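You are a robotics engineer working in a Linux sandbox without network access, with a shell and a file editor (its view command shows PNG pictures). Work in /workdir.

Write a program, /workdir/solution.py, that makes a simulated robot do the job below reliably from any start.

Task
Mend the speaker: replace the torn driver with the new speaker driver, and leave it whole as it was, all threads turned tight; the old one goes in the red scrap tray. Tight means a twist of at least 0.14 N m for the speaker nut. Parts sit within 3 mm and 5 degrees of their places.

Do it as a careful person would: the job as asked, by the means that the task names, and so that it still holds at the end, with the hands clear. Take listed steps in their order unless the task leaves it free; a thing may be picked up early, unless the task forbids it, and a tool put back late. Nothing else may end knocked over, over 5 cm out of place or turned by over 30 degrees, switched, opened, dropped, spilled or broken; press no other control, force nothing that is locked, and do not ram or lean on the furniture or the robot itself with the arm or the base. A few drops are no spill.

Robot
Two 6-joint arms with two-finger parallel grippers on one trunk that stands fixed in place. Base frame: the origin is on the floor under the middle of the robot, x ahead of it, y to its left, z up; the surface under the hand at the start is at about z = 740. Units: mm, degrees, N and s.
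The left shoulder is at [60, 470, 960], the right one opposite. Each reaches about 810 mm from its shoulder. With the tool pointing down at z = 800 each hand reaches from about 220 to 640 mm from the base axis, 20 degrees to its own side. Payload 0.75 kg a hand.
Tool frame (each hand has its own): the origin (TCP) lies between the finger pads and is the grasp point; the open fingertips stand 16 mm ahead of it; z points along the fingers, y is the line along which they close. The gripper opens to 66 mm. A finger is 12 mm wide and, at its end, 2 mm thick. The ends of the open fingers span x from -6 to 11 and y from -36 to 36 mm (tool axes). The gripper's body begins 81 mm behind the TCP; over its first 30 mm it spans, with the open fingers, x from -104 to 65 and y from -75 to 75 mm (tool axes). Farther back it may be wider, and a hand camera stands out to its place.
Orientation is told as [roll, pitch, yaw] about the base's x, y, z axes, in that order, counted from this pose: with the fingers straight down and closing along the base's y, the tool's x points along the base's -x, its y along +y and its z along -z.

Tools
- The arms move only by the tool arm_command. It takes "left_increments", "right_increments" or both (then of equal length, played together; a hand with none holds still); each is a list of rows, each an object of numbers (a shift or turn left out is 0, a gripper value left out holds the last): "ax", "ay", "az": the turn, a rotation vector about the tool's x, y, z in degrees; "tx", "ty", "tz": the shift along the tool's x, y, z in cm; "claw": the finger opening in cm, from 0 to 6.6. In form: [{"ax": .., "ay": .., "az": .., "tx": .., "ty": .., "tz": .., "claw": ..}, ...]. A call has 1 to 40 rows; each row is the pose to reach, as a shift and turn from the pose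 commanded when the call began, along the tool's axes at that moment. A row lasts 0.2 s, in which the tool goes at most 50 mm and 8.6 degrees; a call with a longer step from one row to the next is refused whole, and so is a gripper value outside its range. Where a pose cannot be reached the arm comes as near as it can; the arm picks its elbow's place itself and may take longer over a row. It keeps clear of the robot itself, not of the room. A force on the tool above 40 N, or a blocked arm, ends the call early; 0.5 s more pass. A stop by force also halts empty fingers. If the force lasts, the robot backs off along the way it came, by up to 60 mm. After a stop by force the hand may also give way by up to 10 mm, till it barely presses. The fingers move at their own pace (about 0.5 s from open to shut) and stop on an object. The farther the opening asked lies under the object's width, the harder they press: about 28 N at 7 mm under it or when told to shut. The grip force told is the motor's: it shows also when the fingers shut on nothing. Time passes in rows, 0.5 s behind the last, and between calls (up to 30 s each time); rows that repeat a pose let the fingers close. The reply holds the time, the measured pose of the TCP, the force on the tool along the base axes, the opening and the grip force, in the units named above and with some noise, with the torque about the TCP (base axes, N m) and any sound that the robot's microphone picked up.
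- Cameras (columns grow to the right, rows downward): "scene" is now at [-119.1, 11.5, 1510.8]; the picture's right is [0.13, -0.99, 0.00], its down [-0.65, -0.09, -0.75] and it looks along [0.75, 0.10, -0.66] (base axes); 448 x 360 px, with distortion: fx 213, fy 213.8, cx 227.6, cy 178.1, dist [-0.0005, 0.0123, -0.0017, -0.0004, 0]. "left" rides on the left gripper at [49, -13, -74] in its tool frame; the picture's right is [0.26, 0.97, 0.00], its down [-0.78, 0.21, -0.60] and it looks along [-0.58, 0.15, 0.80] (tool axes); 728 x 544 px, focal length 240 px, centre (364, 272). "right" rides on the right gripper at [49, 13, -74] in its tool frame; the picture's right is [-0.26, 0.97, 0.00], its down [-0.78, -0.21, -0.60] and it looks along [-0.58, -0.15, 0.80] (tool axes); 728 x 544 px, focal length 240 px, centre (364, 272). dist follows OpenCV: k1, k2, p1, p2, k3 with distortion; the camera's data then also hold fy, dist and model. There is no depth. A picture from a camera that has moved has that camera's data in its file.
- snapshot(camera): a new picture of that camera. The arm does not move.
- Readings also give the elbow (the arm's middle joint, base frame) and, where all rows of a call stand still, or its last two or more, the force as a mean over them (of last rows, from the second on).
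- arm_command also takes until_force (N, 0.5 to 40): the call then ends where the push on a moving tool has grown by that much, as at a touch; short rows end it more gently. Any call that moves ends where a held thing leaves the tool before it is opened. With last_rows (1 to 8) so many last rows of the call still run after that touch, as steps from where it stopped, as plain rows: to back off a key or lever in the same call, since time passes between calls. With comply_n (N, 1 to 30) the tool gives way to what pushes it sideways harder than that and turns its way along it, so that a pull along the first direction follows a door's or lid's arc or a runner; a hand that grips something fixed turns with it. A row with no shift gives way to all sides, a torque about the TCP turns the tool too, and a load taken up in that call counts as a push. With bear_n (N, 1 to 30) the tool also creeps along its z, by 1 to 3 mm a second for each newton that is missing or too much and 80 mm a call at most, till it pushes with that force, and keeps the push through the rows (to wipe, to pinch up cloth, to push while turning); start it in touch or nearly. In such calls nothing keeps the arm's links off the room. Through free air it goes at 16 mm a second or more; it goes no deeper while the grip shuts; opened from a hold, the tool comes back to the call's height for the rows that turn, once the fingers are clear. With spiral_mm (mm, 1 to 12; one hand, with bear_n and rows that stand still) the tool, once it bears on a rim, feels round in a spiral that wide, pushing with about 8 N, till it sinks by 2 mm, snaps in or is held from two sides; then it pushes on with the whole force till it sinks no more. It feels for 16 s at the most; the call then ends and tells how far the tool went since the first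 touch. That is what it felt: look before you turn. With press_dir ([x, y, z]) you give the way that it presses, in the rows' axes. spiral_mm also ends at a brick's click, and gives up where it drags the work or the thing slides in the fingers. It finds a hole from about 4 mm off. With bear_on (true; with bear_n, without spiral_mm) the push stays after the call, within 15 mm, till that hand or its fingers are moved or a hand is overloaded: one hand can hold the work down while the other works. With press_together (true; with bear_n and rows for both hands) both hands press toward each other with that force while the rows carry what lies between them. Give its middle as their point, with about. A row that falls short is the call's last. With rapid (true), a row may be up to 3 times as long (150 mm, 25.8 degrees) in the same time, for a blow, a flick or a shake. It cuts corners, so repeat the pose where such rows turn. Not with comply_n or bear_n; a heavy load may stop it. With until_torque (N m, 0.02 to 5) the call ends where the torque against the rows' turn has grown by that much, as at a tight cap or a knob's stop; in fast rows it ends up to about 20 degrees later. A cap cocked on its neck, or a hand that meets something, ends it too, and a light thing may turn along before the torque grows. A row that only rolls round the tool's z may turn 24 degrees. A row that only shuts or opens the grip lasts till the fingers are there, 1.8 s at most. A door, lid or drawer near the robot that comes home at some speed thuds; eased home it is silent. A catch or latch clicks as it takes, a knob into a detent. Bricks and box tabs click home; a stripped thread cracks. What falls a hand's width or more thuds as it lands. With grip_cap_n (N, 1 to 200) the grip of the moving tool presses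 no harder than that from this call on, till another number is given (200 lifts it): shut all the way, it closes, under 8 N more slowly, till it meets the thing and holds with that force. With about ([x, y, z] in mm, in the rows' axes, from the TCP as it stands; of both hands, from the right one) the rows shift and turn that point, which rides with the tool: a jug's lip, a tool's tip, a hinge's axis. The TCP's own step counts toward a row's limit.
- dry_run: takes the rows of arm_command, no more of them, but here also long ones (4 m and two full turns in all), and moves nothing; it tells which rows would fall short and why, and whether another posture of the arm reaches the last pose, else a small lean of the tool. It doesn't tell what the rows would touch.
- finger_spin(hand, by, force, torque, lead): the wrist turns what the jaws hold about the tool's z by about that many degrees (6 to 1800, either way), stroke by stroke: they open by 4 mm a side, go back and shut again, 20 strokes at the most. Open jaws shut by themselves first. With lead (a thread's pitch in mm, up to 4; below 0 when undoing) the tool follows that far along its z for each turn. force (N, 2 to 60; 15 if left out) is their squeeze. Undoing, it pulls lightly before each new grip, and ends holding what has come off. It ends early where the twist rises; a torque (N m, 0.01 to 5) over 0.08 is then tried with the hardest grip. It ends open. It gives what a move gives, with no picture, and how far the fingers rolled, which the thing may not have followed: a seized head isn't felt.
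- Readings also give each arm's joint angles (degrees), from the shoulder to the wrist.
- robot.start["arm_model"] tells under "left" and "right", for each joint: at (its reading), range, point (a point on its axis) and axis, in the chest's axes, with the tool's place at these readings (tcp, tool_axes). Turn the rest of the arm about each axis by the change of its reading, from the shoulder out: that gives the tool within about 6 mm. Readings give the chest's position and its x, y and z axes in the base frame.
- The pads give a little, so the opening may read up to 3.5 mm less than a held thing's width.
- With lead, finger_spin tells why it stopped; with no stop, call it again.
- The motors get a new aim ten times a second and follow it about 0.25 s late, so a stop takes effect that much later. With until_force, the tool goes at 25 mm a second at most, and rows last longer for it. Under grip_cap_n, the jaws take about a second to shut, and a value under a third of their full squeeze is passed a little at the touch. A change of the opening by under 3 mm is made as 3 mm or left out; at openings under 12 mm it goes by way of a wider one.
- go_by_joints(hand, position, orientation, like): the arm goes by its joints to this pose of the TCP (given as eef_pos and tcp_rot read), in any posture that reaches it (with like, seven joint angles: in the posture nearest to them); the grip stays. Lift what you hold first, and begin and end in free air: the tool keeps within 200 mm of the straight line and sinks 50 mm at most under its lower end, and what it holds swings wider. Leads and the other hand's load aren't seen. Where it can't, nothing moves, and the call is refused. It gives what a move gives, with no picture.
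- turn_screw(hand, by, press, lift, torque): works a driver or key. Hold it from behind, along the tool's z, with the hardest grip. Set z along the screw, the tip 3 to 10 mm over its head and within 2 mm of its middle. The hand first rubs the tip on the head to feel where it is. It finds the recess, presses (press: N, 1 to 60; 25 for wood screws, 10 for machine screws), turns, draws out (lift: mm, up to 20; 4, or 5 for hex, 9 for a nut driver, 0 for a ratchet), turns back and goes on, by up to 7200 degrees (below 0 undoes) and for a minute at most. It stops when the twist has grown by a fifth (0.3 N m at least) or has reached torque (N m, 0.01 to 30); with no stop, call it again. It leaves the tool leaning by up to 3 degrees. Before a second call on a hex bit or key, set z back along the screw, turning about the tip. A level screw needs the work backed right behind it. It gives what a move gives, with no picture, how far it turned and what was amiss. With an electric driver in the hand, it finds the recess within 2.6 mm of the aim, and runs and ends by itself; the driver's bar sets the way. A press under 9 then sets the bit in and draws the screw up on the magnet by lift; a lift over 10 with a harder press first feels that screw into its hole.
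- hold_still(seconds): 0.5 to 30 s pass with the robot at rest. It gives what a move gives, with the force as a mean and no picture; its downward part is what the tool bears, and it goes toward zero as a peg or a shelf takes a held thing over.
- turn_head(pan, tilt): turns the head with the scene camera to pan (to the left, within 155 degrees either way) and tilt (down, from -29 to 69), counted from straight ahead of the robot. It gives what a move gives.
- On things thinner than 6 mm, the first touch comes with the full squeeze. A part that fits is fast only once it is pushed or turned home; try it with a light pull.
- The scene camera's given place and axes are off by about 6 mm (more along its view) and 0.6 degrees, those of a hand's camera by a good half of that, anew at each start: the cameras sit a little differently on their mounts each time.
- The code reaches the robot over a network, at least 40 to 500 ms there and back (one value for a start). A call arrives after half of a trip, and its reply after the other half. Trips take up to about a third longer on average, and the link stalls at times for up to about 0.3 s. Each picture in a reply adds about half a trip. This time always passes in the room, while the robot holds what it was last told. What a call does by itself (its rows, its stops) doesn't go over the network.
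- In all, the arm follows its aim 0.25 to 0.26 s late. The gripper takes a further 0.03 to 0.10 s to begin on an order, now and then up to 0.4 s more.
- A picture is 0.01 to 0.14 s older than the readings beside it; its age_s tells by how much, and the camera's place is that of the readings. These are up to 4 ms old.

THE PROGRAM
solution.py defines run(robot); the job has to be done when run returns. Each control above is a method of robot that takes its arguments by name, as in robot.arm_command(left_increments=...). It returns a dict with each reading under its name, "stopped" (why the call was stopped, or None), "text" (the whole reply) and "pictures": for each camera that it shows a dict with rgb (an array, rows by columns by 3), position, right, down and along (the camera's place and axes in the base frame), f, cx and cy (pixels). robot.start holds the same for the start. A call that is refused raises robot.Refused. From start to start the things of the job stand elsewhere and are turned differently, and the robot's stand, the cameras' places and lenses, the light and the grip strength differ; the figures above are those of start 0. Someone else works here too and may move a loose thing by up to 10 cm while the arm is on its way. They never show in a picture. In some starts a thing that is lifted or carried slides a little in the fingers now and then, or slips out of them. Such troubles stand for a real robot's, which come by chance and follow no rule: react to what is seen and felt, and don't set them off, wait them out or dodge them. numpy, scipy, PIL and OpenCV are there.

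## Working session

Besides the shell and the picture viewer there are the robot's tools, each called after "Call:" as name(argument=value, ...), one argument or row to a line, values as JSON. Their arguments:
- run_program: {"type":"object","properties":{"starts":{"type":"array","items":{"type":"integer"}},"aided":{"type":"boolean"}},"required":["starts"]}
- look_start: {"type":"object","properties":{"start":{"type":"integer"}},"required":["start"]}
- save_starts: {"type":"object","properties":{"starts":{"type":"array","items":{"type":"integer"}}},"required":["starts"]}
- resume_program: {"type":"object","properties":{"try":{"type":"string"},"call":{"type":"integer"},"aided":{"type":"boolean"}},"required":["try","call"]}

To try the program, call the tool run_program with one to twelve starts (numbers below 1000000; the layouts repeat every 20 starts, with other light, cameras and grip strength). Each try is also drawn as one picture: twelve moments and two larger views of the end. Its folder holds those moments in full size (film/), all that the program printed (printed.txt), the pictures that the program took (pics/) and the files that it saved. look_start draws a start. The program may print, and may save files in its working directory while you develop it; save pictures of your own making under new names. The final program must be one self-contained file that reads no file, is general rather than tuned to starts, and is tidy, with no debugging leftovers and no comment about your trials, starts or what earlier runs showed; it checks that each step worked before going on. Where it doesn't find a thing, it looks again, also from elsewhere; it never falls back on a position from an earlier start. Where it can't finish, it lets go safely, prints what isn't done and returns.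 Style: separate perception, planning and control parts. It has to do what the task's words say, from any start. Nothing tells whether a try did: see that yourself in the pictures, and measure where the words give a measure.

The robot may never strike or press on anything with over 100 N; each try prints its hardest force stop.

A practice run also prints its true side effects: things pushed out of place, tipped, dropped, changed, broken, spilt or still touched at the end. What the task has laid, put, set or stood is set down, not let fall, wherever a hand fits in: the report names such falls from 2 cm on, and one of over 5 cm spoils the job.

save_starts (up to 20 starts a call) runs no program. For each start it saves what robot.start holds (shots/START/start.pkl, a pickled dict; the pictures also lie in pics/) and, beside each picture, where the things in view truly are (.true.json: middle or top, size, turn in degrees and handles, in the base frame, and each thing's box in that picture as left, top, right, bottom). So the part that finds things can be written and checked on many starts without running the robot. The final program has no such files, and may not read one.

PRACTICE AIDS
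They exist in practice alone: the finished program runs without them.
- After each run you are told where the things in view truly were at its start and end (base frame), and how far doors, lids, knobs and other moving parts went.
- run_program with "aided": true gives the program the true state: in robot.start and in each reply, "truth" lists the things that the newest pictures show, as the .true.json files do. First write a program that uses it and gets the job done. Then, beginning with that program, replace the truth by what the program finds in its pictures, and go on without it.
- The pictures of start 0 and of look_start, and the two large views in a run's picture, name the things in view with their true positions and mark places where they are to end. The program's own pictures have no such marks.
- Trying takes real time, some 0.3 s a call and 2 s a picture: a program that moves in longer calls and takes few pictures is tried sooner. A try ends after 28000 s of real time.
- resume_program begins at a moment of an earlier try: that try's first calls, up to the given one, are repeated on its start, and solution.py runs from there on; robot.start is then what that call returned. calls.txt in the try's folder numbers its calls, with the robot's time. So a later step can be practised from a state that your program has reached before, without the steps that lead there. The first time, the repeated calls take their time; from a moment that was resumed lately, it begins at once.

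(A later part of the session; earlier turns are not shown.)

View /workdir/pics/a.png

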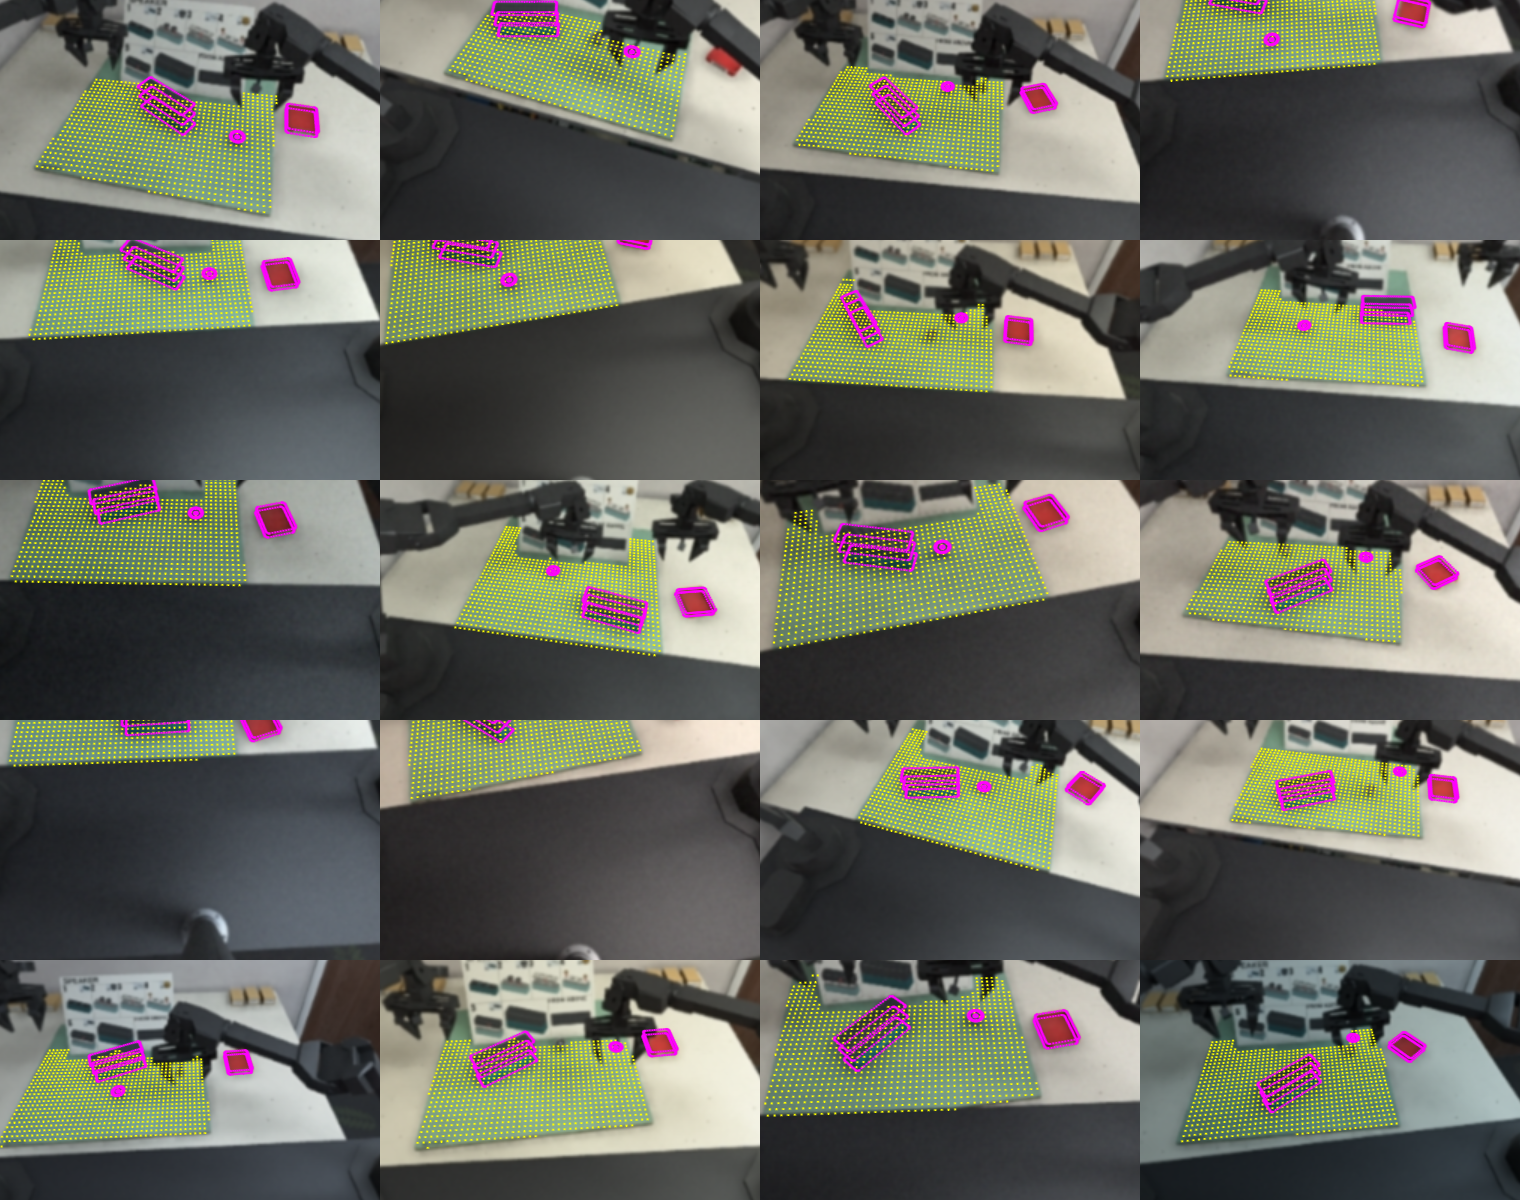

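```bash
cd /workdir; ls -la src dev; wc -l src/*; cat b.sh lg.sh; cat src/10_geometry.py src/05_debug.py
```

```text
dev:
total 202304
drwxr-xr-x 2 agent agent     4096 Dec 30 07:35 .
drwxr-xr-x 8 agent agent     4096 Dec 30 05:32 ..
-rw-r--r-- 1 agent agent     4020 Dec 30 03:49 base.py
-rw-r--r-- 1 agent agent     1923 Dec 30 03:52 cal.py
-rw-r--r-- 1 agent agent 34504051 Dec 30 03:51 cal13.pkl
-rw-r--r-- 1 agent agent 34504051 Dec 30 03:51 cal19.pkl
-rw-r--r-- 1 agent agent 34504051 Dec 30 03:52 cal4.pkl
-rw-r--r-- 1 agent agent 34511550 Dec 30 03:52 calb13.pkl
-rw-r--r-- 1 agent agent 34511550 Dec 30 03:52 calb19.pkl
-rw-r--r-- 1 agent agent 34511649 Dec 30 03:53 calb4.pkl
-rw-r--r-- 1 agent agent      731 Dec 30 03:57 col.py
-rw-r--r-- 1 agent agent     2749 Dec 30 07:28 dims.py
-rw-r--r-- 1 agent agent      826 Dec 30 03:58 e1.py
-rw-r--r-- 1 agent agent     2590 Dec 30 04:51 e2.py
-rw-r--r-- 1 agent agent      730 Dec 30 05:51 e3.py
-rw-r--r-- 1 agent agent     1895 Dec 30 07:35 e4.py
-rw-r--r-- 1 agent agent     4338 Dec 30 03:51 ef.py
-rw-r--r-- 1 agent agent     1688 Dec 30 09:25 env.py
-rw-r--r-- 1 agent agent     4068 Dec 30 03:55 fing.pkl
-rw-r--r-- 1 agent agent     5907 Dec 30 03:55 fing.py
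-rw-r--r-- 1 agent agent     7138 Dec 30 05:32 hack.py
-rw-r--r-- 1 agent agent      673 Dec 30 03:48 lib.py
-rw-r--r-- 1 agent agent      659 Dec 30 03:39 mont.py
-rw-r--r-- 1 agent agent      697 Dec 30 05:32 show.py
-rw-r--r-- 1 agent agent     5148 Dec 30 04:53 state12.pkl

src:
total 84
drwxr-xr-x 2 agent agent  4096 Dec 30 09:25 .
drwxr-xr-x 8 agent agent  4096 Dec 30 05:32 ..
-rw-r--r-- 1 agent agent  1851 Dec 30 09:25 05_debug.py
-rw-r--r-- 1 agent agent  6934 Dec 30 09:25 10_geometry.py
-rw-r--r-- 1 agent agent  5209 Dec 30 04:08 20_camera.py
-rw-r--r-- 1 agent agent  5360 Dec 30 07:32 22_parts.py
-rw-r--r-- 1 agent agent  2560 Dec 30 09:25 23_kit.py
-rw-r--r-- 1 agent agent 10941 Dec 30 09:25 24_fit.py
-rw-r--r-- 1 agent agent  4304 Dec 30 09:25 26_survey.py
-rw-r--r-- 1 agent agent  6256 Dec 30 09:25 28_sight.py
-rw-r--r-- 1 agent agent  6794 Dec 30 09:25 30_plan.py
-rw-r--r-- 1 agent agent  7069 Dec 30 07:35 40_control.py
   27 src/05_debug.py
  192 src/10_geometry.py
  108 src/20_camera.py
  109 src/22_parts.py
   46 src/23_kit.py
  204 src/24_fit.py
   87 src/26_survey.py
  118 src/28_sight.py
  135 src/30_plan.py
  144 src/40_control.py
 1170 total
cat src/10_geometry.py src/05_debug.py src/[2-5]*.py dev/$1.py > solution.py
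d=$(ls -d runs/* | tail -1); cat $d/log.txt | sed "s/\.0,/,/g; s/\.0\]/]/g; s/; the commanded pose.*//; s/(the readings are from after the stop)//" | awk '/^SNAP/{printf "%s %s; ",$2,$3;next} !/^  [lr]/ || /stopped/ || /heard/' | cut -c1-330; tail $d/printed.txt; tail -1 $d/calls.txt
"""Mend the speaker: open it, swap the torn driver for the new one and close it again.

Units are mm, degrees, N and s; places are in the robot's base frame.
"""
import cv2
import numpy as np
from scipy.optimize import least_squares
from scipy.spatial import ConvexHull
from scipy.spatial.transform import Rotation

# =============================================================================
# Geometry
# =============================================================================

UP = np.array([0.0, 0.0, 1.0])
TOOL_DOWN = np.diag([-1.0, 1.0, -1.0])


class Trouble(Exception):
    """A step did not work."""


class Slipped(Trouble):
    """The thing in a hand has left the fingers."""


def unit(v):
    v = np.asarray(v, float)
    return v / np.maximum(np.linalg.norm(v, axis=-1, keepdims=True), 1e-12)


def turn(vector):
    """Rotation matrix of a rotation vector in degrees."""
    return cv2.Rodrigues(np.radians(np.asarray(vector, float)))[0]


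def turn_vector(matrix):
    return Rotation.from_matrix(matrix).as_rotvec(degrees=True)


def wrap(angle, period=360.0):
    return (angle + period / 2) % period - period / 2


class Pose:
    """A rigid placement: position p and axes R (as columns)."""

    def __init__(self, p=(0, 0, 0), R=None):
        self.p = np.array(p, float)
        self.R = np.eye(3) if R is None else np.array(R, float)

    @staticmethod
    def level(p, yaw=0.0):
        return Pose(p, turn(UP * yaw))

    @property
    def yaw(self):
        return float(np.degrees(np.arctan2(self.R[1, 0], self.R[0, 0])))

    @property
    def tilt(self):
        return float(np.degrees(np.arccos(min(1.0, abs(self.R[2, 2])))))

    def __matmul__(self, other):
        return Pose(self.p + self.R @ other.p, self.R @ other.R)

    def inverse(self):
        return Pose(-self.R.T @ self.p, self.R.T)

    def apply(self, points):
        return np.asarray(points, float) @ self.R.T + self.p

    def local(self, points):
        return (np.asarray(points, float) - self.p) @ self.R

    def shifted(self, by):
        return Pose(self.p + by, self.R)

    def raised(self, by):
        return self.shifted(UP * by)

    def spun(self, by):
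        return Pose(self.p, turn(UP * by) @ self.R)

    def moved(self, step):
        """Shifted by step[:3] and turned about its own origin by step[3:], in the outer axes."""
        return Pose(self.p + step[:3], turn(step[3:]) @ self.R)

    def step_to(self, other):
        return np.r_[other.p - self.p, turn_vector(other.R @ self.R.T)]


def tool_pose(p, yaw=0.0, lean=0.0):
    """Fingers down, turned by yaw; lean swings them forward, away from the camera's side."""
    return Pose(p, turn(UP * yaw) @ turn([0, -lean, 0]) @ TOOL_DOWN)


class Solid:
    """A convex body, used to tell what it hides from a camera and what comes near it."""

    def __init__(self, corners, margin=0.0):
        self.planes = ConvexHull(np.asarray(corners, float)).equations - [0, 0, 0, margin]

    @staticmethod
    def box(half_x, half_y, bottom, top, margin=0.0):
        return Solid([(x, y, z) for x in (-half_x, half_x) for y in (-half_y, half_y)
                      for z in (bottom, top)], margin)

    @staticmethod
    def drum(radius, bottom, top, margin=0.0):
        angles = np.radians(np.arange(0, 360, 30))
        return Solid([(radius * np.cos(a), radius * np.sin(a), z) for a in angles
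                      for z in (bottom, top)], margin)

    def gaps(self, pose, points):
        """About how far these points lie outside the body."""
        return (pose.local(points) @ self.planes[:, :3].T + self.planes[:, 3]).max(axis=-1)

    def hides(self, pose, eye, points):
        eye, points = pose.local(eye), pose.local(points)
        start = self.planes[:, :3] @ eye + self.planes[:, 3]
        rate = (points - eye) @ self.planes[:, :3].T
        rate[np.abs(rate) < 1e-9] = 1e-9
        crossing = -start / rate
        enter = np.where(rate < 0, crossing, 0.0).max(axis=1)
        leave = np.where(rate > 0, crossing, 1.0).min(axis=1)
        return np.maximum(enter, 0.0) < np.minimum(leave, 1.0)


class Chain:
    """Kinematics of one arm, from the model that the robot tells."""

    JOINTS = [0, 1, 3, 4, 5, 6]

    def __init__(self, start, side):
        model = start["arm_model"][side]
        chest = Pose(start["chest position"], np.array(start["chest axes"], float).T)
        self.rest = np.array(model["at"], float)[self.JOINTS]
        self.limits = np.array(model["range"], float)[self.JOINTS]
        self.points = chest.apply(np.array(model["point"])[self.JOINTS])
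        self.axes = unit(np.array(model["axis"])[self.JOINTS] @ chest.R.T)
        u, _, v = np.linalg.svd(chest.R @ np.array(model["tool_axes"]).T)
        self.tool = Pose(chest.apply(model["tcp"]), u @ v)
        self.shoulder = self.points[1]

    def forward(self, q):
        """The tool's pose and how it changes (mm, degrees) per degree of each joint."""
        R, p = np.eye(3), np.zeros(3)
        points, axes = np.zeros((6, 3)), np.zeros((6, 3))
        for i in range(6):
            points[i], axes[i] = R @ self.points[i] + p, R @ self.axes[i]
            R = R @ turn(self.axes[i] * (q[i] - self.rest[i]))
            p = points[i] - R @ self.points[i]
        tool = Pose(p, R) @ self.tool
        return tool, np.vstack([np.radians(np.cross(axes, tool.p - points).T), axes.T])

    def pose(self, q):
        return self.forward(q)[0]

    def solve(self, pose, seed):
        """Joint angles near the seed for this pose, or None if there are none."""
        q = np.array(seed, float)
        for _ in range(40):
            tool, jacobian = self.forward(q)
            error = tool.step_to(pose)
            if np.abs(error).max() < 2e-3:
                return q
            step = np.linalg.solve(jacobian.T @ jacobian + 1e-4 * np.eye(6), jacobian.T @ error)
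            q += step * min(1.0, 20.0 / np.abs(step).max())
        return None

    def wrist(self, pose):
        """The way from the shoulder to the wrist with the tool in this pose."""
        return pose.p - pose.R[:, 2] * np.linalg.norm(self.tool.p - self.points[4]) - self.shoulder

    def posture(self, pose):
        """The elbow-up posture for this pose, or None if it is out of reach."""
        wrist = self.wrist(pose)
        heading = np.degrees(np.arctan2(wrist[1], wrist[0])) * np.sign(self.axes[0, 2])
        seed = np.array([heading, 20.0, 85.0, 0.0, 70.0, 0.0])
        twist = turn_vector(self.pose(seed).R.T @ pose.R)[2]
        seed[5] = twist * np.sign(self.axes[5] @ self.tool.R[:, 2])
        q = self.solve(pose, seed)
        if q is not None:
            q[[3, 5]] = wrap(q[[3, 5]])
        return q

    def slack(self, q):
        """Degrees that this posture keeps from the nearest joint limit."""
        if q is None:
            return -np.inf
        return float(min((q - self.limits[:, 0]).min(), (self.limits[:, 1] - q).min()))
import pickle, time, os
_LOG = open('log.txt', 'w')
_T0 = time.time()
def note(*a):
    print(*a, file=_LOG); _LOG.flush()
def extra(rep):
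    return ' | '.join(l.split('; the commanded')[0] for l in rep['text'].split('\n') if not l.startswith(('left_', 'right_', 'chest', 'head pan', 'time:', 'stops so far')) and 'joints allow' not in l)
def things(rep):
    return [(t['name'].replace('speaker ',''), t['centre'], t['yaw'], t['tilt']) for t in rep.get('truth') or [] if 'centre' in t and not any(w in t['name'] for w in ('leaflet', 'board', 'tray'))]
np.set_printoptions(precision=2,suppress=True,linewidth=220)
_N=[0]
def show(view,hand,thing,outline,match,screens,text):
    _N[0]+=1;n=_N[0]
    note(f"SEE {n} {hand.side[0]} {thing.name} n={match.count} share={match.share:.2f} {text}")
    im=view.raw[0]['rgb'][:,:,::-1].copy()
    P,nn,s,f=edge_shifts(view,outline,match.pose,2.5,screens)
    if len(P):
        for q,a,b in zip(view.project(P),f,s): cv2.circle(im,(int(q[0]*8),int(q[1]*8)),9,(0,0,255) if not a else (0,255,0) if abs(b)<1 else (0,200,255),-1,cv2.LINE_AA,3)
    im=cv2.rotate(im,cv2.ROTATE_180);cv2.putText(im,f"{n} {thing.name} {match.share:.2f}",(5,22),0,0.7,(0,255,255),2)
    cv2.imwrite(f'see{n:03d}.jpg',im,[cv2.IMWRITE_JPEG_QUALITY,80])
def verify(view,hand,thing):
    name={'speaker':'speaker body','grille':'speaker grille','clamp plate':'driver clamp','nut':'speaker nut','new driver':'speaker driver'}.get(thing.name,thing.name)
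    T=[t for t in view.raw[2] or [] if t['name']==name and 'centre' in t]
    e=''
    if T:
        t=min(T,key=lambda t:np.linalg.norm(t['centre'][:2]-thing.pose.p[:2]));e=f"err {(thing.pose.p[:2]-t['centre'][:2]).round(1)} {0 if thing.round else wrap(thing.pose.yaw-t['yaw'],180):.1f}"
    note(f"    at {thing.pose.p.round(1)} {thing.pose.yaw:.1f} off {hand.offset.round(1)} {e}")
```

```bash
cd /workdir; cat src/20_camera.py src/22_parts.py src/23_kit.py
```

```text
# =============================================================================
# Perception: cameras
# =============================================================================

MIRROR = np.array([1.0, -1.0, 1.0])

# Edges of the +y finger in the tool's frame, y counted from half the opening:
# the two ends, a point in the material beside the edge, and the number of samples.
FINGER_EDGES = [
    ((-3.24, 0.64, 9.11), (-21.98, 5.81, -43.19), (3.4, 1.7, -2.9), 16),
    ((6.03, 0.02, 15.89), (0.87, -0.05, 15.76), (3.4, 1.7, -2.9), 4),
    ((8.57, 2.65, 16.30), (18.02, 21.73, -29.45), (3.4, 1.7, -2.9), 16),
    ((14.51, 7.67, -55.75), (1.51, 7.38, -55.85), (1.3, 6.9, -61.9), 6),
    ((9.95, 6.36, -40.62), (7.48, 4.26, -25.70), (21.7, 19.6, -39.0), 8),
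    ((15.13, 7.25, -48.15), (10.06, 6.58, -42.74), (21.7, 19.6, -39.0), 4),
    ((-18.02, 7.67, -65.13), (-18.11, 7.61, -59.15), (1.3, 6.9, -61.9), 4),
]
FINGER_PARTS = [
    [(-1, 0, 16), (8.5, 0, 16), (-1, 2.6, 16), (8.5, 2.6, 16), (-23, 6, -45), (15, 6, -45),
     (19, 23, -31), (-23, 27, -45)],
    [(19, 20, -29), (29, 30, -42), (29, 30, -56), (22, 8, -48), (22, 8, -70), (-23, 6, -43),
     (-23, 6, -80), (-23, 60, -80), (27, 60, -70), (27, 60, -45)],
]


def sample(image, pixels):
    pixels = np.asarray(pixels, np.float32)
    return cv2.remap(image, pixels[..., 0], pixels[..., 1], cv2.INTER_LINEAR, borderMode=cv2.BORDER_REPLICATE)


def peaks(profiles, places):
    """Where each row of profiles is highest, between its samples, and how high."""
    best = np.clip(profiles.argmax(axis=1), 1, len(places) - 2)
    before, top, after = (profiles[np.arange(len(best)), best + k] for k in (-1, 0, 1))
    part = np.clip(0.5 * (before - after) / np.minimum(before - 2 * top + after, -1e-9), -1, 1)
    return places[best] + part * (places[1] - places[0]), top


class Lens:
    """A pinhole camera; its frame has x to the right, y down and z along the view."""

    def __init__(self, picture):
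        self.f, self.centre = float(picture["f"]), np.array([picture["cx"], picture["cy"]], float)
        self.size = np.array(picture["rgb"].shape[1::-1])

    def project(self, camera, points):
        seen = camera.local(points)
        return seen[..., :2] / np.maximum(seen[..., 2:], 1.0) * self.f + self.centre

    def rays(self, camera, pixels):
        flat = (np.asarray(pixels, float) - self.centre) / self.f
        return np.concatenate([flat, np.ones_like(flat[..., :1])], axis=-1) @ camera.R.T

    def on_level(self, camera, pixels, height):
        rays = self.rays(camera, pixels)
        return camera.p + rays * (height - camera.p[2]) / np.minimum(rays[..., 2:], -1e-3)

    def inside(self, pixels, margin=4):
        return ((pixels > margin) & (pixels < self.size - 1 - margin)).all(axis=-1)


def nominal_mount(side):
    """A hand camera's place in the tool's frame, as designed."""
    sign = -1 if side == "left" else 1
    along = unit([-0.577, -0.153 * sign, 0.8025])
    down = unit(np.cross(along, [-0.256 * sign, 0.9666, 0]))
    return Pose([48.7, 12.9 * sign, -73.8], np.c_[np.cross(down, along), down, along])


def finger_samples(opening):
    """Points on both fingers' edges, the edges' directions and points in the material."""
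    rows = [np.r_[np.add(a, share * np.subtract(b, a)), unit(np.subtract(b, a)), solid]
            for a, b, solid, count in FINGER_EDGES for share in np.linspace(0, 1, count)]
    rows = np.array(rows).reshape(-1, 3, 3) + np.array([[0, 1, 0], [0, 0, 0], [0, 1, 0]]) * opening / 2
    return np.vstack([rows, rows * MIRROR]).transpose(1, 0, 2)


def finger_solids(opening):
    return [Solid((np.array(part) + [0, opening / 2, 0]) * flip, 1.0)
            for part in FINGER_PARTS for flip in (1, MIRROR)]


def fit_mount(side, picture, opening):
    """Finds a hand camera's true place from the fingers in its picture; also the share of edges found."""
    lens, nominal = Lens(picture), nominal_mount(side)
    image = cv2.GaussianBlur(picture["rgb"].max(axis=2).astype(np.float32), (0, 0), 0.7)
    points, directions, solid = finger_samples(opening)
    spread = np.array([5, 5, 5, 0.5, 0.5, 0.5])
    change = np.zeros(6)
    for reach in (40, 25, 14, 8, 4):
        mount = nominal.moved(change)
        pixels = lens.project(mount, points)
        normals = unit(lens.project(mount, points + 0.01 * directions) - pixels)[:, ::-1] * [-1, 1]
        normals *= np.sign(((pixels - lens.project(mount, solid)) * normals).sum(axis=1))[:, None]
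        places = np.arange(-reach - 2, reach + 2.01, 0.5)
        profiles = sample(image, pixels[:, None] + places[:, None] * normals[:, None])
        shifts, steps = peaks((profiles[:, 4:] - profiles[:, :-4]) * (profiles[:, :-4] < 110), places[2:-2])
        found = (steps > 14) & lens.inside(pixels)
        targets = pixels + shifts[:, None] * normals

        def misses(x):
            gaps = ((lens.project(nominal.moved(x), points) - targets) * normals).sum(axis=1)
            return np.r_[gaps[found], 0.5 * x / spread]

        change = least_squares(misses, change, loss="cauchy", f_scale=max(reach / 4, 0.5)).x
    return nominal.moved(change), float((np.abs(misses(change)[:-6]) < 1.0).sum() / len(points))


# =============================================================================
# Perception: what the parts look like
# =============================================================================

BOARD = 750.0            # height of the work board
SEAM = 46.0              # heights over the speaker's foot: where the grille meets the body,
DECK = 51.0              # the deck with the wells,
PLATE_SEAT = 61.0        # the underside of the clamp plate,
NUT_SEAT = 70.0          # its top,
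STUD_TOP = 79.0          # and the tips of the studs
GRILLE_HEIGHT, PLATE_HEIGHT, DRIVER_HEIGHT, NUT_HEIGHT = 42.0, 9.0, 26.0, 12.0
DRIVER_SEAT = PLATE_SEAT - DRIVER_HEIGHT
WELL_X, STUD_X = 27.0, 70.0

SOLID, TEAL, BRIGHT, BRASS, BROWN, RED = range(6)


class Outline:
    """Points on a part's edges, in its own frame (origin under its middle, x along it).

    Each edge parts a high from a low region of one colour layer; high and low lead from the
    edge into them, at most by depth. An edge counts only where its wall faces the camera.
    """

    FIELDS = ("points", "tangents", "high", "low", "wall", "depth", "layer")

    def __init__(self, *fields):
        for name, values in zip(self.FIELDS, fields):
            setattr(self, name, values)

    def __add__(self, other):
        return Outline(*(np.concatenate([getattr(self, n), getattr(other, n)]) for n in self.FIELDS))

    def __getitem__(self, chosen):
        return Outline(*(getattr(self, n)[chosen] for n in self.FIELDS))

    def __len__(self):
        return len(self.points)

    def at(self, x, z):
        moved = self[:]
        moved.points = self.points + [x, 0, z]
        return moved

    def faces(self, eye):
        """Which edges show from these eye positions, given in the part's frame."""
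        towards = unit(np.asarray(eye)[..., None, :] - self.points)
        from_above = (towards[..., 2] > 0.12) | (self.high[:, 2] != 0)
        return from_above & (((towards * self.wall).sum(axis=-1) > 0.06) | ~self.wall.any(axis=1))


def edge(kind, layer, z, radius, half_x=None, half_y=None, depth=8.0):
    """A level edge round a circle or a rounded rectangle.

    Kinds: "face" bounds a top, "hole" an opening in it, "far" a top where it stands out against
    the background, "foot" and "brim" the lower and upper end of a wall's colour.
    """
    straight = np.array([(half_x or radius) - radius, (half_y or radius) - radius])
    per_corner = int(np.clip(radius / 2, 3, 9))
    points, normals = [], []
    for quarter, corner in enumerate(([1, 1], [-1, 1], [-1, -1], [1, -1])):
        for angle in np.radians(90 * (quarter + (np.arange(per_corner) + 0.5) / per_corner)):
            normals.append([np.cos(angle), np.sin(angle)])
            points.append(straight * corner + radius * np.array(normals[-1]))
    for axis, spacing in ((0, 3.0), (1, 7.0)):
        length = straight[1 - axis]
        for sign in (1, -1):
            for along in np.linspace(-length, length, int(2 * length / spacing)):
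                normals.append(np.roll([sign, 0], axis))
                points.append(np.roll([sign * (straight[axis] + radius), along], axis))
    count = len(points)
    out, up = np.c_[normals, np.zeros(count)], np.tile(UP, (count, 1))
    high, low, wall = {"face": (-out, out, 0 * out), "hole": (out, -out, 0 * out), "far": (-out, out, -out),
                       "foot": (up, out, out), "brim": (-up, up, out)}[kind]
    return Outline(np.c_[points, np.full(count, z)], np.cross(UP, out), high, low, wall,
                   np.full(count, depth), np.full(count, layer))


def ends(outline):
    return outline[np.abs(outline.tangents[:, 1]) > 0.5]


def sides(outline):
    return outline[np.abs(outline.tangents[:, 1]) <= 0.5]


CASE = (6.0, 90.0, 27.8)
GRILLE = edge("far", SOLID, GRILLE_HEIGHT - 1, *CASE, depth=20) + edge("foot", SOLID, 0, *CASE, depth=20)
PLATE_TOP = (edge("face", BRIGHT, PLATE_HEIGHT, 5.8, 83.0, 23.0)
             + edge("hole", BRIGHT, PLATE_HEIGHT, 15.8, depth=5).at(WELL_X, 0)
             + edge("hole", BRIGHT, PLATE_HEIGHT, 15.8, depth=5).at(-WELL_X, 0))
PLATE = PLATE_TOP + edge("far", SOLID, PLATE_HEIGHT, 5.8, 83.0, 23.0) + edge("foot", SOLID, 0, 5.8, 83.0, 23.0)
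NUT = (edge("far", BRASS, NUT_HEIGHT - 0.5, 11.0, depth=6) + edge("foot", BRASS, 0.8, 11.0, depth=6)
       + edge("hole", BRIGHT, NUT_HEIGHT - 1.0, 3.0, depth=3))
CONE = edge("hole", BRIGHT, DRIVER_HEIGHT - 0.8, 16.2, depth=2) + edge("face", BRIGHT, DRIVER_HEIGHT - 1.9, 5.1, depth=4)
DRIVER = CONE + edge("far", SOLID, DRIVER_HEIGHT - 0.6, 20.0, depth=10)
TORN_TOP = edge("hole", BROWN, DRIVER_HEIGHT - 0.8, 16.2, depth=2) + edge("far", BROWN, DRIVER_HEIGHT - 0.4, 20.0, depth=2)
TORN = TORN_TOP + edge("foot", BROWN, 16.3, 20.0, depth=2)
TRAY = edge("far", RED, 20.0, 8.0, 45.0, 50.0, depth=20) + edge("foot", RED, 0, 8.0, 45.0, 50.0, depth=15)

FOOT = edge("foot", TEAL, 0, *CASE, depth=20)
CLOSED = FOOT + edge("brim", TEAL, SEAM, *CASE, depth=20) + edge("far", SOLID, SEAM + GRILLE_HEIGHT - 1, *CASE, depth=20)
NEAR_END = ends(edge("brim", TEAL, SEAM, 4.0, 87.3, 25.0, depth=6))
PLATED = FOOT + NEAR_END + PLATE_TOP.at(0, PLATE_SEAT)
BARE = (FOOT + NEAR_END + sides(edge("far", SOLID, SEAM, 6.0, 89.5, 27.3, depth=20))
        + ends(edge("far", SOLID, DECK - 0.7, 4.0, 87.3, 25.0, depth=20)))
WELL = edge("face", TEAL, DECK - 0.5, 14.2, depth=6)


class Thing:
    """A thing of the job: its looks, its size, how it is gripped and where it is."""

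    def __init__(self, name, outline, size, grip_z=0.0, weight=0.0, seat=None):
        self.name, self.outline, self.grip_z, self.weight = name, outline, grip_z, weight
        self.half, self.height = np.array(size[:2]) / 2, size[2]
        self.width, self.round = size[1], size[0] == size[1]
        self.solid = (Solid.drum(self.half[0], 0, self.height, 1.0) if self.round
                      else Solid.box(*self.half, 0, self.height, 1.0))
        self.pose = None                            # where it stands; None while it is unseen, held or seated
        self.seat = seat and Pose(seat)             # its place in the speaker's frame
        self.seated = seat is not None


class Kit:
    """The things of the job, and which of them sit in the speaker."""

    def __init__(self):
        self.speaker = Thing("speaker", CLOSED, (180, 56, SEAM + GRILLE_HEIGHT), 39.0, 7.5)
        self.grille = Thing("grille", GRILLE, (180, 56, GRILLE_HEIGHT), 16.0, 1.0, (0, 0, SEAM))
        self.plate = Thing("clamp plate", PLATE, (166, 46, PLATE_HEIGHT), 7.5, 0.5, (0, 0, PLATE_SEAT))
        self.nuts = [Thing("nut", NUT, (22, 22, NUT_HEIGHT), 8.0, 0.2, (x, 0, NUT_SEAT)) for x in (-STUD_X, STUD_X)]
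        self.torn = Thing("torn driver", TORN, (40, 40, DRIVER_HEIGHT), 23.5, 0.5, (WELL_X, 0, DRIVER_SEAT))
        self.spare = Thing("new driver", DRIVER, (40, 40, DRIVER_HEIGHT), 23.5, 0.5)
        self.tray = Thing("scrap tray", TRAY, (90, 100, 20.0))
        self.things = [self.speaker, self.grille, self.plate, *self.nuts, self.torn, self.spare, self.tray]

    def where(self, thing):
        return self.speaker.pose @ thing.seat if thing.seated else thing.pose

    def standing(self, *but):
        return [thing for thing in self.things if thing.pose is not None and thing not in but]

    def screens(self, *but):
        return [(thing.solid, thing.pose) for thing in self.standing(*but)]

    def set_seated(self, thing, seated):
        """Notes that a part has gone into the speaker or come out, which changes the speaker's looks."""
        thing.seated, thing.pose = seated, None
        x = self.torn.seat.p[0]
        well = (TORN_TOP.at(x, DRIVER_SEAT) if self.torn.seated
                else CONE.at(x, DRIVER_SEAT) if self.spare.seated else WELL.at(x, 0))
        self.speaker.outline = (CLOSED if self.grille.seated else PLATED if self.plate.seated
                                else BARE + CONE.at(-x, DRIVER_SEAT) + well)
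```

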